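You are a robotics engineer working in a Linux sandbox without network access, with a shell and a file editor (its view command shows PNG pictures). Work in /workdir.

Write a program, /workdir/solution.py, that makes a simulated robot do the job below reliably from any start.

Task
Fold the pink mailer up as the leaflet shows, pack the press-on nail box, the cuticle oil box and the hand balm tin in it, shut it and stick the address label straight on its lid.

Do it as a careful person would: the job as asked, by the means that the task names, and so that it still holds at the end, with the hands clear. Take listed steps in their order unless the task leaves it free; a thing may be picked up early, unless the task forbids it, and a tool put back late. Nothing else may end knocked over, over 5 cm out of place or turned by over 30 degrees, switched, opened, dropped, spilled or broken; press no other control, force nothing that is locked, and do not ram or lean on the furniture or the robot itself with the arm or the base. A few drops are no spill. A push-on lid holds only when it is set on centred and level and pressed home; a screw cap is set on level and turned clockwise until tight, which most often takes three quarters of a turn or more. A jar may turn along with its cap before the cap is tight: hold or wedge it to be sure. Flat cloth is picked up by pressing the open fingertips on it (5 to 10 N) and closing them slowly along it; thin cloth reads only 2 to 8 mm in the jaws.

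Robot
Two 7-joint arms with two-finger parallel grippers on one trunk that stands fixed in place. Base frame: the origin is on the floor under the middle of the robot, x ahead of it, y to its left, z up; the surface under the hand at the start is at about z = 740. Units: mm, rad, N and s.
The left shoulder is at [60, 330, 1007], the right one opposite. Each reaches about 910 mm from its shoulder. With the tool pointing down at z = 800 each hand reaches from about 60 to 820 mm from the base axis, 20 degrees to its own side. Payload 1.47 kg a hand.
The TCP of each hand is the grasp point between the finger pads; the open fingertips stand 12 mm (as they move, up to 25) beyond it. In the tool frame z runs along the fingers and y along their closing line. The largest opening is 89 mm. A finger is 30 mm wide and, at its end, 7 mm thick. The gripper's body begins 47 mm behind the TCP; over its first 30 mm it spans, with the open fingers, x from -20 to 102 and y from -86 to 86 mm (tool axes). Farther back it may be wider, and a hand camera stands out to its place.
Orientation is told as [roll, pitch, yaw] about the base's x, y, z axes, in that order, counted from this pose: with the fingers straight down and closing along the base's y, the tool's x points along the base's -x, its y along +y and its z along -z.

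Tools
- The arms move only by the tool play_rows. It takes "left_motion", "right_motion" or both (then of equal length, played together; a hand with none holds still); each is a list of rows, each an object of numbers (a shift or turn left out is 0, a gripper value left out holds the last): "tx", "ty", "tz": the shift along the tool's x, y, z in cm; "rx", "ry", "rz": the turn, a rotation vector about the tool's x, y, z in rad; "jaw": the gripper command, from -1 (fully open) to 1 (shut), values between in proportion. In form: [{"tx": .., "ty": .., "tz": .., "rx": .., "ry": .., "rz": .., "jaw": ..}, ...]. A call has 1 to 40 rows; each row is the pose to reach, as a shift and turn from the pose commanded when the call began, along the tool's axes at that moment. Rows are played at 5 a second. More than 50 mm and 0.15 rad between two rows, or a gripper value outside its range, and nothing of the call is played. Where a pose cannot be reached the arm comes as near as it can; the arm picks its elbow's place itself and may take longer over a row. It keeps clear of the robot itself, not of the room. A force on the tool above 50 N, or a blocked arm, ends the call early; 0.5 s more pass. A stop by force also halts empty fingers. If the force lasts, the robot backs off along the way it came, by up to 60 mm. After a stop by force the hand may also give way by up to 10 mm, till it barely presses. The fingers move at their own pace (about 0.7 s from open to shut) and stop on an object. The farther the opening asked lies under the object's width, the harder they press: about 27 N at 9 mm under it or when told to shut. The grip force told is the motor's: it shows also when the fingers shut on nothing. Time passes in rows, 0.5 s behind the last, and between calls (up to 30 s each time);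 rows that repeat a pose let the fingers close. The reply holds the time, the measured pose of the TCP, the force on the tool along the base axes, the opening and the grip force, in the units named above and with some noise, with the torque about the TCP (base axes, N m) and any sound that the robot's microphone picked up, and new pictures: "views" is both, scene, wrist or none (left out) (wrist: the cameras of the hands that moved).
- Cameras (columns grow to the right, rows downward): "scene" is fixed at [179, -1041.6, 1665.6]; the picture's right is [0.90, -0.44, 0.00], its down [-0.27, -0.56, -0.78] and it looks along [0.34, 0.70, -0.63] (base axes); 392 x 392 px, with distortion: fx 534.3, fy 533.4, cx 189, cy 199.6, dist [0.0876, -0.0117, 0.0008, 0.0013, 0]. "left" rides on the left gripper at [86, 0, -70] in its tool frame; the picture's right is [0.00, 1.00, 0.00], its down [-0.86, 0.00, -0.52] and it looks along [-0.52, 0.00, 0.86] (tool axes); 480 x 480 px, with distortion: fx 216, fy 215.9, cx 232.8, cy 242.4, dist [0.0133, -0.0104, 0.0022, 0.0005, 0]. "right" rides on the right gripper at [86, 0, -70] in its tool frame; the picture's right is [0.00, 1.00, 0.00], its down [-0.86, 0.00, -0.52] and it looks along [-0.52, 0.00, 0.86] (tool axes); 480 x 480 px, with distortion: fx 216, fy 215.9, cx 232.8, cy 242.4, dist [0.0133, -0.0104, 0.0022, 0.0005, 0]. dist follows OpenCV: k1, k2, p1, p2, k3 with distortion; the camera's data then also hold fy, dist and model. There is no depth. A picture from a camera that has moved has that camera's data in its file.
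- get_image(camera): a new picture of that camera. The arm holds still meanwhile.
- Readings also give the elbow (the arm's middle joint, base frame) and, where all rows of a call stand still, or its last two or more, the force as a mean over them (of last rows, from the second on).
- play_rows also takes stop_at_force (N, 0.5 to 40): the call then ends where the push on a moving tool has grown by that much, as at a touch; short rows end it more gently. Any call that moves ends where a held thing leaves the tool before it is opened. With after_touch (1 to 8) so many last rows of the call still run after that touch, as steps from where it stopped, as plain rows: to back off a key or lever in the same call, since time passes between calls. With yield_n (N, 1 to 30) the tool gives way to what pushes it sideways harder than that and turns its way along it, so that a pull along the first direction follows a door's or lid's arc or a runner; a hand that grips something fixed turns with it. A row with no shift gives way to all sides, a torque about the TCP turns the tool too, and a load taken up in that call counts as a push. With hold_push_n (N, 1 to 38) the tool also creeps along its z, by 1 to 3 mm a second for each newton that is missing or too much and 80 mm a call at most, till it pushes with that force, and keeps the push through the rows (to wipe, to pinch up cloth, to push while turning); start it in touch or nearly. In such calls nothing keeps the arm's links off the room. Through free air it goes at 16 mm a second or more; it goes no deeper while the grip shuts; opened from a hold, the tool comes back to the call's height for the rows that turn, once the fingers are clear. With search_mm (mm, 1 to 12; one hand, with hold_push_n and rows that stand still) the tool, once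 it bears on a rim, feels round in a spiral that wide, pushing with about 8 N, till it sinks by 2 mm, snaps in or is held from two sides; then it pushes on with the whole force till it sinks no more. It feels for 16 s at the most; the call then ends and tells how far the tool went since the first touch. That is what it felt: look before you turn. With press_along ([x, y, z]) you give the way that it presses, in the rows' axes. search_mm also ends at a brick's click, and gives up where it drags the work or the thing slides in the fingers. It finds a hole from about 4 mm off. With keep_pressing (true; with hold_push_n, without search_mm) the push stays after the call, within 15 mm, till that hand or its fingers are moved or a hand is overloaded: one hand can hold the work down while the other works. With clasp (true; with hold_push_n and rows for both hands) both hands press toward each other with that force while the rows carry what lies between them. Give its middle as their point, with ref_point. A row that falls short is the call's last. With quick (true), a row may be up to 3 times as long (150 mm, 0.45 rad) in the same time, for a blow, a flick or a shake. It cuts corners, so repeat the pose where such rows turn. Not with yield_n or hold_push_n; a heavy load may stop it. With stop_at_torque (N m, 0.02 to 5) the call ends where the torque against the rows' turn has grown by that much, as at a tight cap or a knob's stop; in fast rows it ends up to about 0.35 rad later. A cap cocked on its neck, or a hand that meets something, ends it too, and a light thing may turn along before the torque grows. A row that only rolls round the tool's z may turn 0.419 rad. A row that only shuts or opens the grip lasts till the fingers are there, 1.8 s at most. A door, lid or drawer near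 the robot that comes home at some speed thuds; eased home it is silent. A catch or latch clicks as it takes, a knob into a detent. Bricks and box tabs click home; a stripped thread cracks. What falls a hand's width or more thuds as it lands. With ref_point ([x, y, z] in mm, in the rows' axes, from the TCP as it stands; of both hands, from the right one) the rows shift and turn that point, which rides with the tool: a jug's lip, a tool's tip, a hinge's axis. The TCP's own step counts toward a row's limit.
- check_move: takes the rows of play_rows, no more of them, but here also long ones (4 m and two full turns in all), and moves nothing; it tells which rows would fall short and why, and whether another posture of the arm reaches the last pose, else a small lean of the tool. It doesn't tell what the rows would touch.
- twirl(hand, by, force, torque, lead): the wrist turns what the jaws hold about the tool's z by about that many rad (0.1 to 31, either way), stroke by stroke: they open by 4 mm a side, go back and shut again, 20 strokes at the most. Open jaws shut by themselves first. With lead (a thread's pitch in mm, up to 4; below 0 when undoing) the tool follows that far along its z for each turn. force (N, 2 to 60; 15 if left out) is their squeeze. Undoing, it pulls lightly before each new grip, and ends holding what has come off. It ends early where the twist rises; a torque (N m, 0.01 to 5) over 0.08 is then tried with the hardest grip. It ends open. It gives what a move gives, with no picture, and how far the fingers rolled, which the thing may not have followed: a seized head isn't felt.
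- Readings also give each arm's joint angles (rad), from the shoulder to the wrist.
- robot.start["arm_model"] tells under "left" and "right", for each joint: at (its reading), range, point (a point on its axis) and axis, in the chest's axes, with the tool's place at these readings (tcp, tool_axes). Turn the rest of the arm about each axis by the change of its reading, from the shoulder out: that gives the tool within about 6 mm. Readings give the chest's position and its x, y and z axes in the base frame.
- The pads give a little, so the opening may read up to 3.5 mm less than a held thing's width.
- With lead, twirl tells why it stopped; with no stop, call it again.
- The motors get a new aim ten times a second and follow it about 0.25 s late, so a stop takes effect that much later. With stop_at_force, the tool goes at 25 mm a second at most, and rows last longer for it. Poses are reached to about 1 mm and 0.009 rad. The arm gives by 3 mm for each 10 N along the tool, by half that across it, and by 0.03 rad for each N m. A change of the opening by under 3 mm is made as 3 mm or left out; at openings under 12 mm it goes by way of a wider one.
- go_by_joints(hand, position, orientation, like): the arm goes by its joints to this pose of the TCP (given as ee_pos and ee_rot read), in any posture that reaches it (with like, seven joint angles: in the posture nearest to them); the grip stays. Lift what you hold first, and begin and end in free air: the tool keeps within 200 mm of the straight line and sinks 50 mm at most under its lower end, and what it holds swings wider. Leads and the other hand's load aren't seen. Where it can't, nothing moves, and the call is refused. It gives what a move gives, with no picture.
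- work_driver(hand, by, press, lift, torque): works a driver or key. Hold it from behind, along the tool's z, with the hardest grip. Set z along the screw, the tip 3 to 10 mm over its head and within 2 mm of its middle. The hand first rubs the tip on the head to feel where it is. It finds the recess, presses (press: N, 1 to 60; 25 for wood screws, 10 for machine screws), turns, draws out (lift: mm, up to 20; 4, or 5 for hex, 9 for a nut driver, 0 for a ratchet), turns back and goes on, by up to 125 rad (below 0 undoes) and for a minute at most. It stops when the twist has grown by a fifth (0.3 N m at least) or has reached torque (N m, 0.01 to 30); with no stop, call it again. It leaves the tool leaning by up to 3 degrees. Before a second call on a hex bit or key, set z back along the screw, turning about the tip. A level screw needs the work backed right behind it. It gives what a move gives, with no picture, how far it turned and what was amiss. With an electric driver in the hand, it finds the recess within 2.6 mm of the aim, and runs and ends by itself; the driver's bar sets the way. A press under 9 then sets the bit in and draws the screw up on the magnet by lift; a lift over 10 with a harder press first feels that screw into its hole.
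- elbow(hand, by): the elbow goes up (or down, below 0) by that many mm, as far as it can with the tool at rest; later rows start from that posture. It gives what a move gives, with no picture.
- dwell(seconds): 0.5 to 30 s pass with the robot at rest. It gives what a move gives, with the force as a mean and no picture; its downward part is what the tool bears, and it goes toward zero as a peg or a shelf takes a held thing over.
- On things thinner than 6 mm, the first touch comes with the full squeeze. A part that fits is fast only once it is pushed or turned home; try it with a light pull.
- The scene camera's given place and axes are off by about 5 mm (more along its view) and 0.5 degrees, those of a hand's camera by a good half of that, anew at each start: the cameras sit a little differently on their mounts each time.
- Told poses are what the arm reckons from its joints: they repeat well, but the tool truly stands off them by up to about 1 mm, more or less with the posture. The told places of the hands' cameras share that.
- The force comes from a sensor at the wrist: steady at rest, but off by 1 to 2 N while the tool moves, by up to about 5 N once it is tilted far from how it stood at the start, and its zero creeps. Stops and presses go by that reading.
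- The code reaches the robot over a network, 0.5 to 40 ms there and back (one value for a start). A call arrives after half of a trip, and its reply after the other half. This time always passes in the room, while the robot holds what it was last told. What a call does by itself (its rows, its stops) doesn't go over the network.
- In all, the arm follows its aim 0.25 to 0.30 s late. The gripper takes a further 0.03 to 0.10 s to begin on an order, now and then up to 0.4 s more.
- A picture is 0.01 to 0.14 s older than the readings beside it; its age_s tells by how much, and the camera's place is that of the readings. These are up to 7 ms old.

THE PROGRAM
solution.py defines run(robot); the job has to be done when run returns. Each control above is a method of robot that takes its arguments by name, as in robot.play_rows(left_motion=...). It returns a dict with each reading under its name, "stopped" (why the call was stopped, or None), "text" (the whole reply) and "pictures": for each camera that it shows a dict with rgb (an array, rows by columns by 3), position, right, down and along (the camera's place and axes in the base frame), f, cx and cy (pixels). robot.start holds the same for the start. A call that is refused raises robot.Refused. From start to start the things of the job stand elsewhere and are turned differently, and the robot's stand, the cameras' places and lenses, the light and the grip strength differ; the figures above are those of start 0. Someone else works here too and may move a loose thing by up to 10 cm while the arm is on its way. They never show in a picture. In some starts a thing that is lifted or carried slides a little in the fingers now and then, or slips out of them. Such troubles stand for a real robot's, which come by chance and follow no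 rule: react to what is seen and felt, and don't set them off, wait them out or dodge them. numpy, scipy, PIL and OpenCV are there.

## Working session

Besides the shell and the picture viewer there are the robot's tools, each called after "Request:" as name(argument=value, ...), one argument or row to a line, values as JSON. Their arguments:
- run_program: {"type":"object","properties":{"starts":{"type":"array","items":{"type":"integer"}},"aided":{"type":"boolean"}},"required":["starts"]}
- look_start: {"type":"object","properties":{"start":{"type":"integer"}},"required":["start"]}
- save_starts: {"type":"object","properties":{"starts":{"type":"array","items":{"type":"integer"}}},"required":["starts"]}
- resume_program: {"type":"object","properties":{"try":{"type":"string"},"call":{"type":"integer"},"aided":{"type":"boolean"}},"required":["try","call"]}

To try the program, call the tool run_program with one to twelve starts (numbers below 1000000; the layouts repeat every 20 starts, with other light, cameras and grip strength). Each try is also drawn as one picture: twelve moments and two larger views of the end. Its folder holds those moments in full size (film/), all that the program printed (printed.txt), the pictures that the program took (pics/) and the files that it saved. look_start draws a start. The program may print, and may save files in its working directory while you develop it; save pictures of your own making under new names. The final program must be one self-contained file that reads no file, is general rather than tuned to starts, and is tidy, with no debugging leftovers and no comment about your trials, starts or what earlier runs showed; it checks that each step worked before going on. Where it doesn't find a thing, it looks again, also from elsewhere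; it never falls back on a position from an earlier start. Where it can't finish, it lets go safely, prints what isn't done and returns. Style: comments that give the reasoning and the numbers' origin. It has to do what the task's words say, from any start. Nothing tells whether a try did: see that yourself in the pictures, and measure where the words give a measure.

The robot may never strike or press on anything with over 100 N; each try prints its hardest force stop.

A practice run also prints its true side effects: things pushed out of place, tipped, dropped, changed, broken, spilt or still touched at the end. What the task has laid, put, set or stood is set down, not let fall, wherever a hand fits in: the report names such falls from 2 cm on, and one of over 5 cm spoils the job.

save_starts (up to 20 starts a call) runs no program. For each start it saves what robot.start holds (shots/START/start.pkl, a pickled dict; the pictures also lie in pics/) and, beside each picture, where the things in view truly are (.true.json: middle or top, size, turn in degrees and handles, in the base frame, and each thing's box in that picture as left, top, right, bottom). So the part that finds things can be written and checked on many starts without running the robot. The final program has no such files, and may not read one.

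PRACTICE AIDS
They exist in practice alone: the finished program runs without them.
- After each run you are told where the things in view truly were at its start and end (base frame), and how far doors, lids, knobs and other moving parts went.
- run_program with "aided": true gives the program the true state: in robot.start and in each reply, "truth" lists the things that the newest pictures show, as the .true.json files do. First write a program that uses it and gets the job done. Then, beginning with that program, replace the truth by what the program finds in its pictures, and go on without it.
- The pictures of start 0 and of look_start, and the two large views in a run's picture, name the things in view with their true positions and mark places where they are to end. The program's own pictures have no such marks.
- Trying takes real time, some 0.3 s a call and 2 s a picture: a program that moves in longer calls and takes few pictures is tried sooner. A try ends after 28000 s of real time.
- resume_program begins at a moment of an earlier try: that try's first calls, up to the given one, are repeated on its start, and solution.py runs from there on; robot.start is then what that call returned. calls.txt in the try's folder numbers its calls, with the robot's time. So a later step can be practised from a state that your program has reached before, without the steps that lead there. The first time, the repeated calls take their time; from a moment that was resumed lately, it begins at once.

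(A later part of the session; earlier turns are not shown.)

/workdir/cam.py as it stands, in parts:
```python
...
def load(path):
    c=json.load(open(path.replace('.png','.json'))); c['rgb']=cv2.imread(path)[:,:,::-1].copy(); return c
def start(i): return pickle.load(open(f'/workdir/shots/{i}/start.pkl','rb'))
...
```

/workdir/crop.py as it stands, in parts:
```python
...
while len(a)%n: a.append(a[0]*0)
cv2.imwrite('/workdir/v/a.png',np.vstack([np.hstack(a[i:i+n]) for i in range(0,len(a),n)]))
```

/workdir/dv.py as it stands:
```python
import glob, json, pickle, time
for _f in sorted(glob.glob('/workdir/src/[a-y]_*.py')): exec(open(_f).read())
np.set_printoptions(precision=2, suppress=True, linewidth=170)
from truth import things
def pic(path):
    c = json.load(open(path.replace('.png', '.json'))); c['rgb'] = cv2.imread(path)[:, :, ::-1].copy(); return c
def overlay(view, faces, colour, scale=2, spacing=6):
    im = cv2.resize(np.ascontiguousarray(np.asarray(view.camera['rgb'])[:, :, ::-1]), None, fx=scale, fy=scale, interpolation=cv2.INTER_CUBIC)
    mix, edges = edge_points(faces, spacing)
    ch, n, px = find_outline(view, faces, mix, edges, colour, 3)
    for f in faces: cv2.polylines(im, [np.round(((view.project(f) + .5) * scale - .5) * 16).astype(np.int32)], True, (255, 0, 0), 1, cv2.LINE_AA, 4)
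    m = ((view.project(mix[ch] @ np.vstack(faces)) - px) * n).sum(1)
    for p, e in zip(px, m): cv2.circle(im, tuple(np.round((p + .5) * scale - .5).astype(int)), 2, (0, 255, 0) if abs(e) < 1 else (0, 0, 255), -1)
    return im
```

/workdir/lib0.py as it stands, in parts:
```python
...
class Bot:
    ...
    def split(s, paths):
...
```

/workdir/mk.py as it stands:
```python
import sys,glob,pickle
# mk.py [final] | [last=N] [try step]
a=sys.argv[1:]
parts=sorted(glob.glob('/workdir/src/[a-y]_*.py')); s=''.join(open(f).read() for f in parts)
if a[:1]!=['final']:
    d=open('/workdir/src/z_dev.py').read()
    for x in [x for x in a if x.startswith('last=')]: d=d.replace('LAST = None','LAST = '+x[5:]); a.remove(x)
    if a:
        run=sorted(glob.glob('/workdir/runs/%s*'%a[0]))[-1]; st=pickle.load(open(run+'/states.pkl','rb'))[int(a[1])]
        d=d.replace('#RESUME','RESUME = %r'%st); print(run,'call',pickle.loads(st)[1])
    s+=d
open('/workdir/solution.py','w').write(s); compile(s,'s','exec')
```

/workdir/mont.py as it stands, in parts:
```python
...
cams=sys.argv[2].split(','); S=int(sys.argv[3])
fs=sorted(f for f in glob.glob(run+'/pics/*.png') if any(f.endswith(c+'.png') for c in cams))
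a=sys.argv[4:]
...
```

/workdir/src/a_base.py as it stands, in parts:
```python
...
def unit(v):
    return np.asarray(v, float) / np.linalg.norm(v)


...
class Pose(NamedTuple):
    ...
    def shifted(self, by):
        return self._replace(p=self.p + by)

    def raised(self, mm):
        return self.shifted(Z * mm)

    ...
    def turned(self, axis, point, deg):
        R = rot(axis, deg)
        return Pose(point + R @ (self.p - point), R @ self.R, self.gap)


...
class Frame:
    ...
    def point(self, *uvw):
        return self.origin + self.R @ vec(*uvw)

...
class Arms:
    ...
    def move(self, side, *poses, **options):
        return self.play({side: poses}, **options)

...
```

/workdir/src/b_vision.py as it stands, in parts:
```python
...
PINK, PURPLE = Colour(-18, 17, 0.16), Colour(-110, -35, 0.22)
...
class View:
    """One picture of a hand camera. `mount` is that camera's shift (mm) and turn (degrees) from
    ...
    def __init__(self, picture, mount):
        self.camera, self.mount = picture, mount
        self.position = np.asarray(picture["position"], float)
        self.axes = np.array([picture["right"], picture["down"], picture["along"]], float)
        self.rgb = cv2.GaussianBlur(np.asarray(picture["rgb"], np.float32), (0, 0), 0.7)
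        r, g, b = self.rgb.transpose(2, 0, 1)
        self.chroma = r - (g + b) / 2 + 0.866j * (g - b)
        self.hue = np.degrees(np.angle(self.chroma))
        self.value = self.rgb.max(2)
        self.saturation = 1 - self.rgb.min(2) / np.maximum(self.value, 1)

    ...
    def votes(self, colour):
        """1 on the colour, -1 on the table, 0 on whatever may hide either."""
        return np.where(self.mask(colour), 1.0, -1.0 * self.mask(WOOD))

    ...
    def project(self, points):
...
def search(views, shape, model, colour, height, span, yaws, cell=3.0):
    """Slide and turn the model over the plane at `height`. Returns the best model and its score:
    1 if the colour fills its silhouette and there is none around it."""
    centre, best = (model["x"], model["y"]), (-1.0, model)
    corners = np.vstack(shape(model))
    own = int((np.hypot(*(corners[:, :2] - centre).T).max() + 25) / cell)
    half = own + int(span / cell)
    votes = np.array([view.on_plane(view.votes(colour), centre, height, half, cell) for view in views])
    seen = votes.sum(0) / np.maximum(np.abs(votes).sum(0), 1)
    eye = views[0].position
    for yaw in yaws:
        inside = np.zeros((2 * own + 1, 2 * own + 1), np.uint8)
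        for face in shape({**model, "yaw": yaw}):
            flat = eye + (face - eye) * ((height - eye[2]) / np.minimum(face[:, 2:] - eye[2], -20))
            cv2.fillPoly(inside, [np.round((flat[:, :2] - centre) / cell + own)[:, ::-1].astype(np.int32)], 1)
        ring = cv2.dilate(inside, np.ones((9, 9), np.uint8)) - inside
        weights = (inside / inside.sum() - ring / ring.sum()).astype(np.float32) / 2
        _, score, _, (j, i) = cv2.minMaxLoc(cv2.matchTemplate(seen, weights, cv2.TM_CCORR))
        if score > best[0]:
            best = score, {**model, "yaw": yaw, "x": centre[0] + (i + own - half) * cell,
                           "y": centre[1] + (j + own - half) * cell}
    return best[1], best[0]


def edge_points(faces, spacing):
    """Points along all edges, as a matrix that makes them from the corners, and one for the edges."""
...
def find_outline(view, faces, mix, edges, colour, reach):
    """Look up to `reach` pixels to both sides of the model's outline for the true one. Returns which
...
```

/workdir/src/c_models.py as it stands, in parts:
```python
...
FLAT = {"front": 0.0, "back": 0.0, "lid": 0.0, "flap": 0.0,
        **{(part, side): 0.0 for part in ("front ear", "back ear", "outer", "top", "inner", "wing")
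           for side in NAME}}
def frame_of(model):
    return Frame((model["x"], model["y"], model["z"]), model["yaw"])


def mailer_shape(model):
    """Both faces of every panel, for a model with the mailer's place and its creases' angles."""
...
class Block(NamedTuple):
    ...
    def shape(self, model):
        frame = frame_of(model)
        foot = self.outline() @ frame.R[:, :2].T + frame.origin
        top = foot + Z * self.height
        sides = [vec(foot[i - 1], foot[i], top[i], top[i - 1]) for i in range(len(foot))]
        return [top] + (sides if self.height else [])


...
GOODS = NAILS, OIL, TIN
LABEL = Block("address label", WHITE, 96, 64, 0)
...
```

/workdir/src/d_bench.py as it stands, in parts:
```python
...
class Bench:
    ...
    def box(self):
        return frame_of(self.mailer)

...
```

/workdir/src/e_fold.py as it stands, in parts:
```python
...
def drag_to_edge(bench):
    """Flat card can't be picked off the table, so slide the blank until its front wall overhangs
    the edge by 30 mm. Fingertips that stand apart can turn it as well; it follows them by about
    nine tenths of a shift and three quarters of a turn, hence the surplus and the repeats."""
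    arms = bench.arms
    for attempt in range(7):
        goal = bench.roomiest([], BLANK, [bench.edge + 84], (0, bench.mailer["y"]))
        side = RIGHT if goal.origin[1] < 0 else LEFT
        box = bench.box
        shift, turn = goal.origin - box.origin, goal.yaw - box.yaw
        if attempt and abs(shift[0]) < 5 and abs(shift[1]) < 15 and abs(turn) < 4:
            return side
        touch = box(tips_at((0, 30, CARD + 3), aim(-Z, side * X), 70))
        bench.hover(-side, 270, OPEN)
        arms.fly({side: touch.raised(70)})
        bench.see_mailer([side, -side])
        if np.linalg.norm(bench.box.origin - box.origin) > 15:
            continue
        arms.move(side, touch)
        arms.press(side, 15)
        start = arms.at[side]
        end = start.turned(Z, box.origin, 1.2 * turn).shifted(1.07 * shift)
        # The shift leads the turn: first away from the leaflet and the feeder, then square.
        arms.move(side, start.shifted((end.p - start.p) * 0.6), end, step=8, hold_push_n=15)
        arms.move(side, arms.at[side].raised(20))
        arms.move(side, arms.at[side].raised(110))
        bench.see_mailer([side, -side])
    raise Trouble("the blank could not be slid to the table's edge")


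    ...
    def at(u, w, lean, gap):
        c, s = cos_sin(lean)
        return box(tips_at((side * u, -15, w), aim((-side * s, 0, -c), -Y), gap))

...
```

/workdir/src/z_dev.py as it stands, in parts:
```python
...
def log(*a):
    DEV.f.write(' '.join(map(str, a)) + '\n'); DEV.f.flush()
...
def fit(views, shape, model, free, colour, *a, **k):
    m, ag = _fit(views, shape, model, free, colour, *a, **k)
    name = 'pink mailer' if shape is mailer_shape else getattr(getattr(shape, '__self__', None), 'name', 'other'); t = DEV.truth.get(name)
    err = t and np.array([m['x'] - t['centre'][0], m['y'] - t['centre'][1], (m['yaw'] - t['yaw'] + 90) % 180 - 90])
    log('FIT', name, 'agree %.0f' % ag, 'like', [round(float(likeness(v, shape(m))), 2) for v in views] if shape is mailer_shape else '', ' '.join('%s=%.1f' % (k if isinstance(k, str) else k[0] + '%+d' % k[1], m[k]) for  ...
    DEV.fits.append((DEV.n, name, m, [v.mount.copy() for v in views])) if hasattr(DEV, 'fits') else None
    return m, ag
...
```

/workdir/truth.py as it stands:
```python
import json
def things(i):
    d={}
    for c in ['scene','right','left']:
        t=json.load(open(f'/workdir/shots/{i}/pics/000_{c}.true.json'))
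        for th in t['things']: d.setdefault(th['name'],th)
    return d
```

Request:
run_program(
  starts=[0],
  aided=true,
)

```text
start 0: the program ran to its end; ended at 78 s after 98 calls; force stops 0; side effects: none; picture: runs/057_start0/film.png
truly, at the start (base frame, mm): pink mailer middle [543.0, -113.0, 741.0], turned -74.0 degrees; press-on nail box middle [511.0, 213.0, 748.0], turned -100.0 degrees; pink mailer inside top [546.0, -112.0, 743.0], turned -74.0 degrees; cuticle oil box middle [623.0, 210.0, 750.0], turned 48.0 degrees; hand balm tin middle [696.0, 126.0, 749.0], turned -86.0 degrees; address label middle [532.0, -436.0, 815.0], turned -99.0 degrees; pink mailer right outer wall middle [579.0, -236.0, 741.0], turned to -0.0 degrees (shut 90.0, open 0.0); pink mailer right front ear middle [493.0, -254.0, 741.0], turned to -0.0 degrees (shut 90.0, open 0.0); pink mailer right wall top middle [588.0, -267.0, 741.0], turned to 0.0 degrees (shut 90.0, open 0.0); pink mailer right inner wall middle [597.0, -298.0, 741.0], turned to 0.0 degrees (shut 90.0, open 0.0); pink mailer right back ear middle [660.0, -205.0, 741.0], turned to 0.0 degrees (shut 90.0, open 0.0); pink mailer front wall middle [458.0, -138.0, 741.0], turned to 0.0 degrees (shut 90.0, open 0.0); label feeder middle [583.0, -443.0, 777.0], turned -99.0 degrees; pink mailer back wall middle [628.0, -88.0, 741.0], turned to -0.0 degrees (shut 90.0, open 0.0); pink mailer left inner wall middle [488.0, 72.0, 741.0], turned to 0.0 degrees (shut 90.0, open 0.0); pink mailer left wall top middle [497.0, 41.0, 741.0], turned to 0.0 degrees (shut 90.0, open 0.0)
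truly, at the end (base frame, mm): pink mailer middle [469.0, -128.0, 742.0], turned -84.0 degrees; press-on nail box middle [511.0, 213.0, 748.0], turned -100.0 degrees; pink mailer inside top [473.0, -128.0, 743.0], turned -84.0 degrees; cuticle oil box middle [623.0, 210.0, 750.0], turned 48.0 degrees; hand balm tin middle [696.0, 126.0, 749.0], turned -86.0 degrees; address label middle [532.0, -436.0, 815.0], turned -99.0 degrees; pink mailer back wall middle [558.0, -119.0, 741.0], turned to -0.0 degrees (shut 90.0, open 0.0); pink mailer front wall middle [382.0, -137.0, 742.0], turned to 0.0 degrees (shut 90.0, open 0.0); pink mailer right outer wall middle [482.0, -255.0, 742.0], turned to 0.0 degrees (shut 90.0, open 0.0); pink mailer left outer wall middle [457.0, -1.0, 742.0], turned to 0.0 degrees (shut 90.0, open 0.0); pink mailer right back ear middle [568.0, -240.0, 742.0], turned to 0.0 degrees (shut 90.0, open 0.0); pink mailer left back ear middle [544.0, 1.0, 742.0], turned to 0.0 degrees (shut 90.0, open 0.0); pink mailer left inner wall middle [450.0, 64.0, 742.0], turned to 0.0 degrees (shut 90.0, open 0.0); pink mailer lid middle [644.0, -111.0, 741.0], turned to 0.0 degrees (shut 90.0, open 0.0); pink mailer left wall top middle [454.0, 32.0, 742.0], turned to 0.0 degrees (shut 90.0, open 0.0); pink mailer right wall top middle [485.0, -288.0, 742.0], turned to -0.0 degrees (shut 90.0, open 0.0)
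truly, parts that move: pink mailer right outer wall turns from 90 (shut) to 0 (open) degrees: -0 at the start, -0 to 0.1 on the way, 0 at the end; pink mailer right front ear turns from 90 (shut) to 0 (open) degrees: -0 at the start, -0 to -0 on the way, 0 at the end; pink mailer right wall top turns from 90 (shut) to 0 (open) degrees: 0 at the start, 0 to 0 on the way, -0 at the end; pink mailer right inner wall turns from 90 (shut) to 0 (open) degrees: 0 at the start, 0 to 0 on the way, 0 at the end; pink mailer right back ear turns from 90 (shut) to 0 (open) degrees: 0 at the start, 0 to 0 on the way, 0 at the end; pink mailer front wall turns from 90 (shut) to 0 (open) degrees: 0 at the start, 0 to 0 on the way, 0 at the end; pink mailer back wall turns from 90 (shut) to 0 (open) degrees: -0 at the start, -0 to -0 on the way, -0 at the end; pink mailer left inner wall turns from 90 (shut) to 0 (open) degrees: 0 at the start, 0 to 0 on the way, 0 at the end
TROUBLE in 1 raise the front wall call 96 the blank could not be slid to the table's edge
```

```bash
cd /workdir; cat > lg.sh <<'E'
#!/bin/bash
# lg.sh run [pattern]: the lines of a run's log that matter
d=$(ls -d /workdir/runs/${1:-}* | tail -1); grep -E "${2:-FIT|ROOM|STEP|!!|TROUBLE|MOUNTS}" $d/log.txt | cut -c1-${3:-250}
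E
chmod +x lg.sh; ./lg.sh 057 | head -40; sed -n 28,62p runs/057_start0/log.txt | cut -c1-220
```

```text
==== STEP 0 find the things call 0
FIT pink mailer agree 1102 like [0.99, 0.99, 0.99, 0.98, 0.99, 0.99, 0.99, 0.97] x=542.7 y=-112.6 z=740.4 yaw=-74.0 ERR [-0.3  0.4  0. ] 
FIT address label agree 0 like  x=604.1 y=-445.4 yaw=-100.0 ERR [72.1 -9.4 -1. ] 
FIT press-on nail box agree 186 like  x=513.2 y=210.7 yaw=-100.4 ERR [ 2.2 -2.3 -0.4] 
FIT cuticle oil box agree 156 like  x=623.6 y=206.2 yaw=-132.5 ERR [ 0.6 -3.8 -0.5] 
FIT hand balm tin agree 74 like  x=695.7 y=123.1 yaw=-3.1 ERR [-0.3 -2.9 82.9] 
MOUNTS {-1: array([-1. , -1. , -0.9, -0.1, -0.2, -0.1]), 1: array([-1.6, -0.5, -0. ,  0.4, -0.1,  0.6])} edge 383.7394470541325
==== STEP 1 raise the front wall call 12
ROOM [ 467.7 -115.   740.4]
FIT pink mailer agree 1143 like [0.97, 0.99] x=542.1 y=-111.5 yaw=-74.0 ERR [-0.9  1.5  0. ] 
#20 raise_front_wall:713/drag_to_edge:683 t=21.9  r1  !! stopped in row 1 (right hand): the held thing left the tool; the commanded pose is now the measured one
FIT pink mailer agree 81 like [0.72, 0.66] x=532.0 y=-111.7 yaw=-76.0 ERR [52.  11.3  7. ] 
FIT pink mailer agree 1368 like [0.97, 0.98] x=480.1 y=-121.0 yaw=-83.0 ERR [0.1 2.  0. ] 
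ROOM [ 467.7 -120.   740.4]
FIT pink mailer agree 1140 like [0.97, 0.98] x=479.4 y=-121.2 yaw=-83.1 ERR [-0.6  1.8 -0.1] 
#32 raise_front_wall:713/drag_to_edge:683 t=31.4  r1  !! stopped in row 1 (right hand): the held thing left the tool; the commanded pose is now the measured one
FIT pink mailer agree 1338 like [0.97, 0.98] x=473.0 y=-123.8 yaw=-84.3 ERR [-0.   2.2 -0.3] 
ROOM [ 467.7 -125.   740.4]
FIT pink mailer agree 1185 like [0.98, 0.98] x=472.6 y=-124.4 yaw=-84.4 ERR [-0.4  1.6 -0.4] 
#44 raise_front_wall:713/drag_to_edge:683 t=40.0  r1  !! stopped in row 1 (right hand): the held thing left the tool; the commanded pose is now the measured one
FIT pink mailer agree 1356 like [0.97, 0.98] x=472.1 y=-124.3 yaw=-84.4 ERR [ 0.1  1.7 -0.4] 
ROOM [ 467.7 -125.   740.4]
FIT pink mailer agree 1137 like [0.98, 0.98] x=471.8 y=-124.4 yaw=-84.5 ERR [-0.2  1.6 -0.5] 
#56 raise_front_wall:713/drag_to_edge:683 t=48.9  r1  !! stopped in row 1 (right hand): the held thing left the tool; the commanded pose is now the measured one
FIT pink mailer agree 1419 like [0.97, 0.98] x=471.0 y=-125.4 yaw=-84.5 ERR [ 0.   1.6 -0.5] 
ROOM [ 467.7 -125.   740.4]
FIT pink mailer agree 1152 like [0.98, 0.98] x=470.9 y=-125.8 yaw=-84.6 ERR [-0.1  1.2 -0.6] 
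#68 raise_front_wall:713/drag_to_edge:683 t=57.8  r1  !! stopped in row 1 (right hand): the held thing left the tool; the commanded pose is now the measured one
FIT pink mailer agree 1413 like [0.97, 0.98] x=470.5 y=-125.7 yaw=-84.5 ERR [-0.5  1.3 -0.5] 
ROOM [ 467.7 -125.   740.4]
FIT pink mailer agree 1182 like [0.98, 0.98] x=470.1 y=-126.1 yaw=-84.6 ERR [-0.9  0.9 -0.6] 
#80 raise_front_wall:713/drag_to_edge:683 t=66.5  r1  !! stopped in row 1 (right hand): the held thing left the tool; the commanded pose is now the measured one
FIT pink mailer agree 1395 like [0.98, 0.98] x=470.0 y=-126.1 yaw=-84.6 ERR [-0.   1.9 -0.6] 
ROOM [ 467.7 -125.   740.4]
FIT pink mailer agree 1185 like [0.98, 0.97] x=469.3 y=-126.4 yaw=-84.7 ERR [-0.7  1.6 -0.7] 
#92 raise_front_wall:713/drag_to_edge:683 t=75.2  r1  !! stopped in row 1 (right hand): the held thing left the tool; the commanded pose is now the measured one
FIT pink mailer agree 1416 like [0.97, 0.98] x=469.4 y=-126.3 yaw=-84.6 ERR [ 0.4  1.7 -0.6] 
TROUBLE the blank could not be slid to the table's edge
==== STEP 1 raise the front wall call 12
ROOM [ 467.7 -115.   740.4]
#13 raise_front_wall:713/drag_to_edge:672/hover:598/fly:218 t=13.7  l3  
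      l [458 108 940] F[0 0 0] w88.3 q[ 86  -2 -56 123  -2  58 120] r [ 520 -291  880] F[0 0 0] w0.0 q[-99 -27  99 125  32  56  71]
      T (543 -113 741 -74 0) 
#14 raise_front_wall:713/drag_to_edge:673/fly:218 t=15.2  r5  
      l [458 108 940] F[0 0 0] w88.3 q[ 86  -2 -56 123  -1  58 120] r [ 571 -105  834] F[ 1 -1  0] w70.1 q[-108  -42  122  103   41   59   71]
      T (543 -113 741 -74 0) 
#15 picture right
#16 picture left
FIT pink mailer agree 1143 like [0.97, 0.99] x=542.1 y=-111.5 yaw=-74.0 ERR [-0.9  1.5  0. ] 
#17 raise_front_wall:713/drag_to_edge:677 t=16.4  r2  
      l [458 108 940] F[0 0 0] w88.3 q[ 86  -2 -56 123  -1  58 120] r [ 572 -105  765] F[0 0 0] w70.1 q[-113  -48  129  104   47   52   68]
      T (543 -113 741 -74 0) 
#18 raise_front_wall:713/drag_to_edge:678/press:227 t=18.2  r6 hold_push_n=15 keep_pressing=False 
      l [458 108 940] F[0 0 0] w88.3 q[ 86  -2 -56 123  -1  58 120] r [ 573 -104  761] F[-3 -1 15] w72.3 q[-113  -48  129  103   47   52   68]
      T (543 -113 741 -74 0) 
#19 raise_front_wall:713/drag_to_edge:682 t=21.1  r12 hold_push_n=15 
      l [458 108 940] F[0 0 0] w88.3 q[ 86  -2 -56 123  -1  58 120] r [ 500 -114  760] F[ 4  3 18] w73.3 q[-97 -42 122 122  53  44  83]
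      T (484 -121 741 -82 0) 
#20 raise_front_wall:713/drag_to_edge:683 t=21.9  r1  !! stopped in row 1 (right hand): the held thing left the tool; the commanded pose is now the measured one
      l [459 108 940] F[0 0 0] w88.3 q[ 85  -2 -56 123  -1  58 120] r [ 492 -118  769] F[0 0 0] w70.1 q[-95 -41 119 123  51  47  84]
      T (480 -123 741 -83 0) 
#21 raise_front_wall:713/drag_to_edge:683 t=22.6  r1  
      l [459 108 940] F[0 0 0] w88.3 q[ 85  -2 -56 123  -1  58 120] r [ 499 -114  780] F[0 0 0] w70.1 q[-94 -40 118 122  51  46  84]
      T (480 -123 741 -83 0) 
#22 raise_front_wall:713/drag_to_edge:684 t=23.9  r3  
      l [459 108 940] F[0 0 0] w88.3 q[ 85  -2 -56 123  -1  58 120] r [ 499 -114  890] F[0 0 0] w70.1 q[-82 -31 100 120  37  58  93]
      T (480 -123 741 -83 0) 
#23 picture right
#24 picture left
FIT pink mailer agree 81 like [0.72, 0.66] x=532.0 y=-111.7 yaw=-76.0 ERR [52.  11.3  7. ] 
FIT pink mailer agree 1368 like [0.97, 0.98] x=480.1 y=-121.0 yaw=-83.0 ERR [0.1 2.  0. ] 
ROOM [ 467.7 -120.   740.4]
#25 raise_front_wall:713/drag_to_edge:672/hover:598/fly:218 t=25.2  l1  
```

```bash
cd /workdir; ls runs/057_start0/pics | head -12; cat > ov.py <<'E'
# ov.py run size first count : pictures of a run with the fit made from them
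import sys,os
exec(open('/workdir/dv.py').read())
run=sorted(glob.glob('/workdir/runs/%s*'%sys.argv[1]))[-1]; S=int(sys.argv[2])
fits=pickle.load(open(run+'/fits.pkl','rb')); ims=[]
fs=sorted(f for f in glob.glob(run+'/pics/*.png') if 'scene' not in f)
for n in map(int,sys.argv[3:]):
    k,name,m,cams=[f for f in fits if f[0]==n][-1]
    for cam,mount in cams:
        for f in fs:
            c=json.load(open(f.replace('.png','.json')))
            if np.allclose(c['position'],cam,atol=0.06): best=f
        v=View(pic(best),mount); b={b.name:b for b in GOODS+(LABEL,)}.get(name)
        im=overlay(v,b.shape(m) if b else mailer_shape(m),b.colour if b else PINK); cv2.putText(im,'%d %s'%(n,os.path.basename(best)),(5,30),0,1,(0,255,255),2)
        ims.append(cv2.resize(im[:800],(S,S*800//960),interpolation=cv2.INTER_AREA))
n=min(len(ims),max(1,1300//S))
while len(ims)%n: ims.append(ims[0]*0)
cv2.imwrite('/workdir/v/a.png',np.vstack([np.hstack(ims[i:i+n]) for i in range(0,len(ims),n)]))
E
sed -i 's/\[v.mount.copy() for v in views\]/[(v.position, v.mount.copy()) for v in views]/' src/z_dev.py
python3 - <<'E'
import cv2,glob,numpy as np
fs=sorted(f for f in glob.glob('/workdir/runs/057_start0/pics/*.png') if 'scene' not in f)
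print([f[-14:] for f in fs[:12]])
fs=[f for f in fs if not f.split('/')[-1].startswith('000')][:8]
ims=[cv2.resize(cv2.imread(f),(320,320),interpolation=cv2.INTER_AREA) for f in fs]
cv2.imwrite('/workdir/v/a.png',np.vstack([np.hstack(ims[0::2]),np.hstack(ims[1::2])]))
E
```

```text
000_left.json
000_left.png
000_right.json
000_right.png
000_scene.json
000_scene.png
002_left.json
002_left.png
003_right.json
003_right.png
005_left.json
005_left.png
['s/000_left.png', '/000_right.png', 's/002_left.png', '/003_right.png', 's/005_left.png', '/006_right.png', 's/009_left.png', '/010_right.png', 's/012_left.png', '/013_right.png', '/017_right.png', 's/018_left.png']
```

View /workdir/v/a.png

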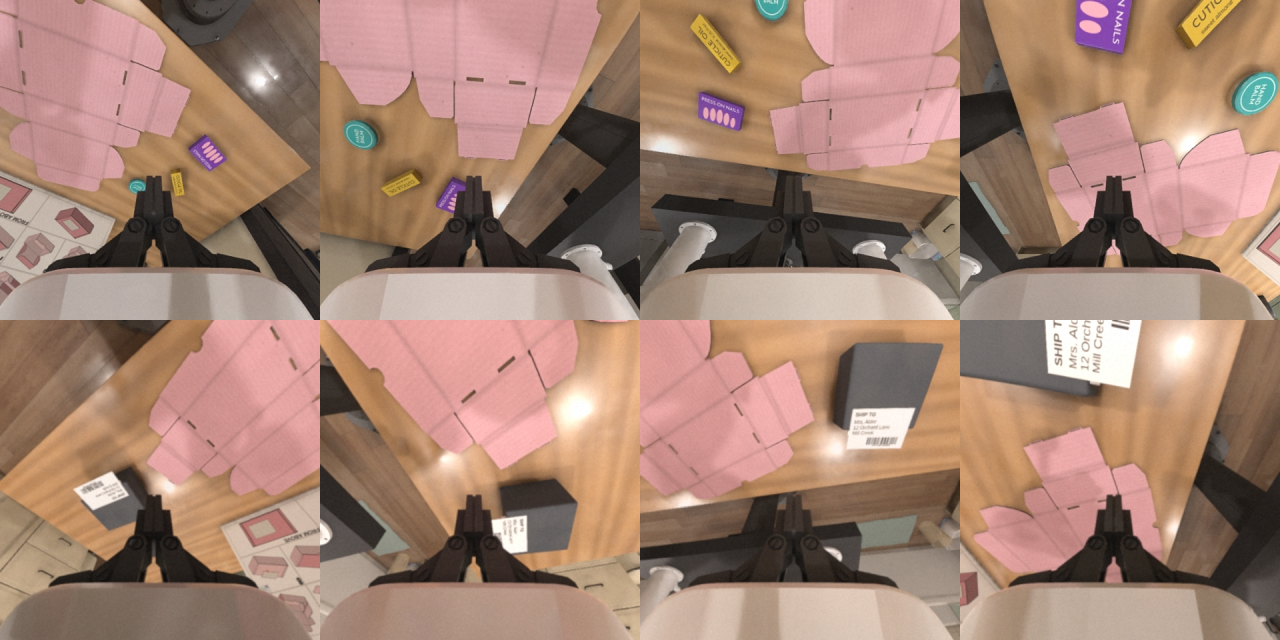

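```bash
cd /workdir; python3 - <<'E'
s=open('src/b_vision.py').read()
s=s.replace('''        r, g, b = self.rgb.transpose(2, 0, 1)
''','''        self.rgb[int(picture["cy"] + 0.69 * picture["f"]):] = 1     # the gripper's own white body
        r, g, b = self.rgb.transpose(2, 0, 1)
''')
s=s.replace("seen = votes.sum(0) / np.maximum(np.abs(votes).sum(0), 1)","seen = votes.sum(0) / np.maximum(np.abs(votes).sum(0), len(views) ** 0.5)")
open('src/b_vision.py','w').write(s)
s=open('src/e_fold.py').read()
s=s.replace('''Fingertips that stand apart can turn it as well; it follows them by about
    nine tenths of a shift and three quarters of a turn, hence the surplus and the repeats."""''','''Fingertips that stand apart can turn it as well. The arm gives under the
    friction, so the blank lags by some 8 mm and 7 degrees; that much is added."""''')
s=s.replace('''        if attempt and abs(shift[0]) < 5 and abs(shift[1]) < 15 and abs(turn) < 4:
''','''        if attempt and abs(shift[0]) < 6 and abs(shift[1]) < 20 and abs(turn) < 5:
''')
s=s.replace('''        end = start.turned(Z, box.origin, 1.2 * turn).shifted(1.07 * shift)
''','''        end = start.turned(Z, start.p, turn + np.clip(2 * turn, -7, 7))
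        path = goal.point(0, 30, 0) - box.point(0, 30, 0)
        end = end.shifted(path + unit(path) * 8)
''')
s=s.replace('''        arms.move(side, arms.at[side].raised(20))
        arms.move(side, arms.at[side].raised(110))
''','''        arms.move(side, arms.at[side].raised(20))
        arms.move(side, arms.at[side].raised(110))
        bench.mailer.update(x=goal.origin[0], y=goal.origin[1], yaw=goal.yaw)
''')
open('src/e_fold.py','w').write(s)
E
python3 mk.py
```

```text
(no output)
```

Request:
run_program(
  starts=[0],
  aided=true,
)

```text
start 0: the program ran to its end; ended at 241 s after 131 calls; force stops 0; side effects: nail mailer right side is still touched; nail mailer right inner is still touched; picture: runs/058_start0/film.png
truly, at the start (base frame, mm): pink mailer middle [543.0, -113.0, 741.0], turned -74.0 degrees; press-on nail box middle [511.0, 213.0, 748.0], turned -100.0 degrees; pink mailer inside top [546.0, -112.0, 743.0], turned -74.0 degrees; cuticle oil box middle [623.0, 210.0, 750.0], turned 48.0 degrees; hand balm tin middle [696.0, 126.0, 749.0], turned -86.0 degrees; address label middle [532.0, -436.0, 815.0], turned -99.0 degrees; pink mailer right outer wall middle [579.0, -236.0, 741.0], turned to -0.0 degrees (shut 90.0, open 0.0); pink mailer right front ear middle [493.0, -254.0, 741.0], turned to -0.0 degrees (shut 90.0, open 0.0); pink mailer right wall top middle [588.0, -267.0, 741.0], turned to 0.0 degrees (shut 90.0, open 0.0); pink mailer right inner wall middle [597.0, -298.0, 741.0], turned to 0.0 degrees (shut 90.0, open 0.0); pink mailer right back ear middle [660.0, -205.0, 741.0], turned to 0.0 degrees (shut 90.0, open 0.0); pink mailer front wall middle [458.0, -138.0, 741.0], turned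 to 0.0 degrees (shut 90.0, open 0.0); label feeder middle [583.0, -443.0, 777.0], turned -99.0 degrees; pink mailer back wall middle [628.0, -88.0, 741.0], turned to -0.0 degrees (shut 90.0, open 0.0); pink mailer left inner wall middle [488.0, 72.0, 741.0], turned to 0.0 degrees (shut 90.0, open 0.0); pink mailer left wall top middle [497.0, 41.0, 741.0], turned to 0.0 degrees (shut 90.0, open 0.0)
truly, at the end (base frame, mm): pink mailer middle [449.0, 36.0, 742.0], turned -90.0 degrees; press-on nail box middle [511.0, 213.0, 748.0], turned -100.0 degrees; pink mailer inside top [453.0, 36.0, 743.0], turned -90.0 degrees; cuticle oil box middle [623.0, 210.0, 750.0], turned 48.0 degrees; hand balm tin middle [696.0, 126.0, 749.0], turned -86.0 degrees; address label middle [532.0, -436.0, 815.0], turned -99.0 degrees; pink mailer right inner wall middle [449.0, -55.0, 773.0], turned to 100.2 degrees (shut 90.0, open 0.0); pink mailer right outer wall middle [449.0, -62.0, 771.0], turned to 89.7 degrees (shut 90.0, open 0.0); pink mailer right front ear middle [416.0, -59.0, 770.0], turned to 89.5 degrees (shut 90.0, open 0.0); pink mailer right wall top middle [449.0, -59.0, 801.0], turned to 80.2 degrees (shut 90.0, open 0.0); pink mailer right back ear middle [482.0, -59.0, 771.0], turned to 89.5 degrees (shut 90.0, open 0.0); pink mailer left wall top middle [449.0, 132.0, 801.0], turned to 80.6 degrees (shut 90.0, open 0.0); pink mailer left inner wall middle [449.0, 128.0, 773.0], turned to 98.6 degrees (shut 90.0, open 0.0); pink mailer left outer wall middle [449.0, 135.0, 771.0], turned to 89.6 degrees (shut 90.0, open 0.0); pink mailer left front ear middle [416.0, 132.0, 770.0], turned to 89.5 degrees (shut 90.0, open 0.0); pink mailer front wall middle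 [390.0, 37.0, 771.0], turned to 89.9 degrees (shut 90.0, open 0.0)
truly, parts that move: pink mailer right outer wall turns from 90 (shut) to 0 (open) degrees: -0 at the start, -2.2 to 90.1 on the way, 89.7 at the end; pink mailer right front ear turns from 90 (shut) to 0 (open) degrees: -0 at the start, -1.4 to 90.7 on the way, 89.5 at the end; pink mailer right wall top turns from 90 (shut) to 0 (open) degrees: 0 at the start, 0 to 98.8 on the way, 80.2 at the end; pink mailer right inner wall turns from 90 (shut) to 0 (open) degrees: 0 at the start, 0 to 100.2 on the way, 100.2 at the end; pink mailer right back ear turns from 90 (shut) to 0 (open) degrees: 0 at the start, 0 to 90.7 on the way, 89.5 at the end; pink mailer front wall turns from 90 (shut) to 0 (open) degrees: 0 at the start, -22 to 93.4 on the way, 89.9 at the end; pink mailer back wall turns from 90 (shut) to 0 (open) degrees: -0 at the start, -4.9 to 138.2 on the way, 87.1 at the end; pink mailer left inner wall turns from 90 (shut) to 0 (open) degrees: 0 at the start, 0 to 100.3 on the way, 98.6 at the end
DONE
```

```bash
cd /workdir; ./lg.sh
```

```text
==== STEP 0 find the things call 0
FIT pink mailer agree 1102 like [0.99, 0.99, 0.99, 0.98, 0.99, 0.99, 0.99, 0.98] x=542.6 y=-112.6 z=740.3 yaw=-74.0 ERR [-0.4  0.4  0. ] 
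FIT address label agree 102 like  x=533.0 y=-433.8 yaw=-98.2 ERR [1.  2.2 0.8] 
FIT press-on nail box agree 182 like  x=513.2 y=210.8 yaw=-100.3 ERR [ 2.2 -2.2 -0.3] 
FIT cuticle oil box agree 160 like  x=623.9 y=206.5 yaw=-132.5 ERR [ 0.9 -3.5 -0.5] 
FIT hand balm tin agree 78 like  x=696.4 y=123.3 yaw=6.9 ERR [  0.4  -2.7 -87.1] 
MOUNTS {-1: array([-1.4, -0.6, -0.4, -0. , -0.1, -0.2]), 1: array([-1.8, -0.9, -0.5,  0.3, -0.1,  0.7])} edge 383.6387443146251
==== STEP 1 raise the front wall call 12
ROOM [ 467.6 -115.   740.3]
FIT pink mailer agree 1098 like [0.97, 0.99] x=541.8 y=-111.8 yaw=-74.0 ERR [-1.2  1.2  0. ] 
#20 raise_front_wall:717/drag_to_edge:686 t=24.4  r1  !! stopped in row 1 (right hand): the held thing left the tool; the commanded pose is now the measured one
FIT pink mailer agree 1308 like [0.97, 0.97] x=477.7 y=-121.1 yaw=-83.6 ERR [-0.3  1.9 -0.6] 
ROOM [ 467.6 -120.   740.3]
FIT pink mailer agree 1137 like [0.97, 0.98] x=477.1 y=-121.5 yaw=-83.6 ERR [-0.9  1.5 -0.6] 
#32 raise_front_wall:717/drag_to_edge:686 t=34.0  r1  !! stopped in row 1 (right hand): the held thing left the tool; the commanded pose is now the measured one
FIT pink mailer agree 1308 like [0.97, 0.98] x=467.6 y=-125.1 yaw=-85.2 ERR [-0.4  1.9 -0.2] 
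ROOM [ 467.6 -125.   740.3]
FIT pink mailer agree 903 like [0.97, 0.99] x=476.7 y=-123.5 yaw=-85.5 front=87.4 ERR [ 0.7 -1.5  0.5] FW=86
==== STEP 2 raise the back wall call 47
ROOM [ 400.  -125.   740.3]
ROOM [448.6 -70.  740.3]
FIT pink mailer agree 588 like [0.97, 0.99] x=442.0 y=-69.6 yaw=-89.5 back=60.5 lid=-0.5 front=91.1 ERR [-0.  -2.6  0.5] BW=59 FW=89
==== STEP 3 fold the right ears in call 58
ROOM [448.6 -70.  740.3]
FIT pink mailer agree 579 like [0.99, 0.99] x=446.7 y=-71.4 yaw=-90.4 back=60.7 lid=-0.5 front=91.1 ERR [-0.3 -2.4 -0.4] BW=59 FW=90
FIT pink mailer agree 570 like [0.99, 0.99] x=447.1 y=-70.8 yaw=-90.1 back=55.0 lid=-0.1 front=91.5 front ear+1=84.4 back ear+1=85.5 ERR [ 0.1 -3.8 -0.1] BW=54 FW=90 RBE=80 RFE=84
==== STEP 4 fold the left ears in call 70
ROOM [448.6 -80.  740.3]
FIT pink mailer agree 753 like [0.99, 0.99] x=449.4 y=-74.2 yaw=-90.5 back=53.9 lid=-0.4 front=90.3 ERR [-0.6  1.8 -0.5] BW=55 FW=89 RBE=80 RFE=84
FIT pink mailer agree 579 like [0.99, 0.99] x=449.2 y=-73.5 yaw=-90.3 back=55.2 lid=-1.7 front=90.6 front ear-1=85.2 back ear-1=84.2 ERR [-0.8  2.5 -0.3] BW=55 FW=89 LBE=83 LFE=85 RBE=80 RFE=84
==== STEP 5 roll the left side wall call 89
#104 roll_left_side:918/square_walls:867 t=182.3  l1  !! stopped in row 1 (left hand): the held thing left the tool; the commanded pose is now the measured one
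FIT pink mailer agree 471 like [0.99, 0.99] x=451.0 y=-71.8 yaw=-90.4 back=87.3 lid=-2.7 front=88.0 ERR [ 0.   1.2 -0.4] BW=87 FW=92 LBE=83 LFE=85 RBE=90 RFE=90
#116 roll_left_side:919/roll_side:905 t=211.6  l4  !! heard: click, click
==== STEP 6 roll the right side wall call 119
ROOM [448.6  40.  740.3]
FIT pink mailer agree 528 like [0.99, 0.96] x=448.7 y=35.8 yaw=-90.0 back=88.3 lid=-2.1 front=88.3 ERR [ 0.7 -3.2  0. ] BW=87 FW=90 LBE=90 LFE=90 LIW=100 LOW=90 LWT=80 RBE=80 RFE=84
#129 roll_right_side:925/roll_side:898 t=238.5  r8  !! heard: click, click
```

```bash
cd /workdir; awk '/STEP 2/,/STEP 3/' runs/058_start0/log.txt | cut -c1-200; cut -c1-200 runs/028_start0/printed.txt
```

```text
==== STEP 2 raise the back wall call 47
ROOM [ 400.  -125.   740.3]
#48 crease_back_wall:755/slide:621 t=55.8  l6  
      l [335 -78 802] F[ 2 -1  5] w3.5 q[ 22  16  33 138  16  12 127] r [ 465 -360  930] F[0 0 0] w0.0 q[-81 -32  69 132  34  64  58]
      T (397 -120 743 -89 4) FW=91
#49 crease_back_wall:756/pin:707/fly:218 t=57.4  r5  
      l [334 -78 802] F[1 0 4] w3.2 q[ 22  16  32 138  16  13 128] r [ 498 -194  809] F[0 0 0] w0.0 q[-123  -39  122  112   53   79   67]
      T (395 -120 743 -89 5) FW=93
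#50 crease_back_wall:756/pin:708 t=58.1  r1  
      l [334 -78 803] F[0 2 8] w3.2 q[ 22  15  32 138  16  13 128] r [ 498 -195  774] F[1 0 1] w0.0 q[-125  -43  125  112   57   77   64]
      T (394 -120 742 -89 3) BW=-5 FW=92
#51 crease_back_wall:756/pin:709/press:227 t=59.8  r6 hold_push_n=20 keep_pressing=True 
      l [334 -78 806] F[-1  3 13] w3.2 q[ 21  15  33 138  16  13 127] r [ 499 -195  770] F[-5 -1 20] w0.0 q[-125  -44  125  112   58   77   63]
      T (394 -120 741 -89 0) FW=89
#52 crease_back_wall:757 t=64.4  l20  
      l [470 -76 923] F[-4  6 13] w4.0 q[ 15  16  28 111  12  42 122] r [ 500 -194  770] F[-1  0 19] w0.0 q[-125  -44  125  111   58   77   63]
      T (462 -119 800 -91 95) BW=94
#53 crease_back_wall:759 t=66.1  r6  
      l [472 -78 923] F[-1  2 11] w3.2 q[ 15  17  28 111  12  41 123] r [ 506 -355  907] F[0 0 0] w0.0 q[-136  -35  111  103   41   94   57]
      T (465 -121 800 -90 96) BW=96 FW=-4 ROW=-2
#54 crease_back_wall:760 t=68.9  l11  
      l [578 -77 871] F[ 4  1 11] w3.2 q[ 18  65  24  40  12  92 126] r [ 506 -355  907] F[0 0 0] w0.0 q[-136  -35  111  103   41   94   57]
      T (497 -120 782 -90 144) BW=138 FW=-22 LOW=-2 L=6 ROW=-2
ROOM [448.6 -70.  740.3]
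#55 crease_back_wall:762 t=75.4  l30  
      l [382 -24 805] F[-1  3 14] w3.2 q[ 15  13  31 138  26  17 110] r [ 506 -355  907] F[0 0 0] w0.0 q[-137  -34  113  103   41   94   57]
      T (442 -67 741 -90 0) BW=59 FW=89
#56 crease_back_wall:768/hover:599/fly:218 t=76.9  r4  
      l [382 -24 804] F[-1  2 14] w3.2 q[ 15  13  31 138  26  17 110] r [ 429 -305  940] F[0 0 0] w0.0 q[-67 -40  61 137  37  69  63]
      T (442 -67 741 -90 0) BW=59 FW=89
#57 picture right
#58 picture left
FIT pink mailer agree 588 like [0.97, 0.99] x=442.0 y=-69.6 yaw=-89.5 back=60.5 lid=-0.5 front=91.1 ERR [-0.  -2.6  0.5] BW=59 FW=89
==== STEP 3 fold the right ears in call 58
[578.2 -66.7 872.3] [584.4 -62.6 858.8]
away t=63 (501 -108 782 -89 143) BW=138 FW=-22 LOW=-2 L=5 FL [4.3 1.8 9.6] FR [ 0.1 -0.2 -0.4] w 3.2 0.0
100 t=86 (457 -104 797 -90 109) BW=109 FW=-19 FL [ 1.1 -0.5  4.2] FR [ 0.3 -0.3  0.1] w 3.2 0.0
80 t=87 (491 -105 800 -90 98) BW=98 FW=-28 FL [ 0.4 -0.6  9.5] FR [ 0.3 -0.4  0. ] w 2.9 0.0
down t=91 (457 -103 741 -90 0) BW=65 FW=90 FL [-1.6  3.2 14.2] FR [ 0.1 -0.3  0.1] w 3.2 0.0
wait t=102 (457 -103 741 -90 0) BW=65 FW=90 FL [-1.2  2.9 13.5] FR [ 0.  -0.4  0.2] w 2.9 0.0
wait t=113 (457 -103 741 -90 0) BW=65 FW=90 FL [-1.2  3.  12.9] FR [ 0.1 -0.4  0.2] w 3.2 0.0
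wait t=125 (457 -103 741 -90 0) BW=65 FW=90 FL [-1.2  2.3 12.5] FR [ 0.1 -0.3  0.2] w 2.9 0.0
```

```bash
cd /workdir; cat > /tmp/t2.py <<'E'
exec(open('/workdir/dv.py').read())
from scipy.optimize import least_squares
def load(run,n0,n1):
    fs=sorted(f for f in glob.glob(run+'/pics/*.png') if 'scene' not in f and n0<=int(f.split('/')[-1][:3])<=n1)
    M={'left':np.zeros(6),'right':np.zeros(6)}
    return [View(pic(f),M['left' if 'left' in f else 'right']) for f in fs],M,fs
for run,n1,tr in (('runs/058_start0',18,(543,-113,-74)),('runs/055_start0',99,(543,-113,-74))):
    views,M,fs=load(run,0,n1)
    m={**FLAT,'x':tr[0],'y':tr[1],'z':740,'yaw':tr[2]}
    m,ag=fit(views,mailer_shape,m,dict(x=10,y=10,z=3,yaw=5),PINK,list(M.values()))
    print(run,len(views),[round(m[k],1) for k in('x','y','z','yaw')],M)
    faces=mailer_shape(m); mix,edges=edge_points(faces,4); C=np.vstack(faces); F=frame_of(m)
    P=(mix@C-F.origin)@F.R
    rows=[]
    for v,f in zip(views,fs):
        ch,n,px=find_outline(v,faces,mix,edges,PINK,3)
        e=-((v.project(mix[ch]@C)-px)*n).sum(1); ok=np.abs(e)<2
        d=np.linalg.norm(mix[ch]@C-v.position,axis=1)
        rows.append(np.c_[P[ch],e,d][ok]); print(f[-13:-4],len(ch),'mean out %.2f sd %.2f'%(e[ok].mean(),e[ok].std()),end=' | ')
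    R=np.vstack(rows); print()
    print('top',R[R[:,2]>1,3].mean(),'bottom',R[R[:,2]<1,3].mean())
    for name,sel in (('flap end',np.abs(R[:,0])>218),('flap side',(np.abs(R[:,0])>160)&(np.abs(R[:,0])<218)),('ear end',(np.abs(np.abs(R[:,0])-149)<.5)),('FW',R[:,1]<-117),('tuck',R[:,1]>282),('wing',np.abs(np.abs(R[:,0])-135.5)<.1)):
        print(name,[ (int(k.sum()),round(R[k,3].mean(),2)) for k in (sel&(R[:,2]>1),sel&(R[:,2]<1))],end='; ')
    print()
E
python3 /tmp/t2.py 2>&1 | grep -v Warn
```

```text
runs/058_start0 12 [np.float64(542.8), np.float64(-112.4), np.float64(739.5), np.float64(-73.9)] {'left': array([-1.35, -0.78, -1.56, -0.1 , -0.2 ,  0.01]), 'right': array([-2.05, -2.18,  0.79,  0.08, -0.13,  0.47])}
/000_left 610 mean out 0.31 sd 0.41 | 000_right 569 mean out 0.27 sd 0.66 | /002_left 500 mean out 0.18 sd 0.65 | 003_right 375 mean out 0.70 sd 0.72 | /005_left 286 mean out 0.45 sd 0.59 | 006_right 211 mean out 0.66 sd 0.60 | /009_left 443 mean out 0.24 sd 0.46 | 010_right 382 mean out 0.76 sd 0.68 | /012_left 370 mean out 0.07 sd 0.68 | 013_right 426 mean out 0.48 sd 0.77 | 017_right 225 mean out -0.42 sd 0.69 | /018_left 519 mean out 0.27 sd 0.49 | 
top 0.1360475731062279 bottom 0.5792182159885848
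flap end [(292, np.float64(0.31)), (215, np.float64(0.74))]; flap side [(435, np.float64(0.25)), (374, np.float64(0.55))]; ear end [(194, np.float64(0.27)), (173, np.float64(0.75))]; FW [(424, np.float64(-0.14)), (302, np.float64(0.36))]; tuck [(184, np.float64(0.18)), (66, np.float64(1.37))]; wing [(122, np.float64(0.47)), (93, np.float64(0.89))]; 
runs/055_start0 18 [np.float64(543.9), np.float64(-113.1), np.float64(740.5), np.float64(-73.8)] {'left': array([-0.83, -0.54,  0.01,  0.1 , -0.27,  0.15]), 'right': array([-1.31, -1.47,  1.46,  0.28, -0.15,  0.25])}
/000_left 589 mean out 0.49 sd 0.41 | 000_right 596 mean out 0.47 sd 0.60 | 003_right 544 mean out 0.54 sd 0.61 | 006_right 498 mean out 0.29 sd 0.64 | 008_right 533 mean out 0.38 sd 0.65 | 011_right 412 mean out 0.11 sd 0.58 | 013_right 477 mean out 0.13 sd 0.70 | 016_right 233 mean out -0.45 sd 0.76 | 019_right 179 mean out -0.11 sd 0.54 | 021_right 234 mean out -0.10 sd 0.60 | /025_left 501 mean out 0.26 sd 0.70 | /028_left 500 mean out 0.22 sd 0.64 | /030_left 566 mean out 0.41 sd 0.55 | /033_left 388 mean out 0.14 sd 0.57 | /035_left 504 mean out 0.29 sd 0.62 | /037_left 188 mean out -0.18 sd 0.68 | /040_left 215 mean out -0.64 sd 0.82 | /042_left 233 mean out -0.20 sd 0.57 | 
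top 0.0227535784749197 bottom 0.6237952144758223
flap end [(503, np.float64(0.05)), (108, np.float64(1.06))]; flap side [(609, np.float64(0.24)), (474, np.float64(0.52))]; ear end [(469, np.float64(-0.21)), (220, np.float64(0.63))]; FW [(531, np.float64(-0.24)), (236, np.float64(0.6))]; tuck [(273, np.float64(0.28)), (50, np.float64(1.47))]; wing [(272, np.float64(0.35)), (105, np.float64(1.12))]; 
```

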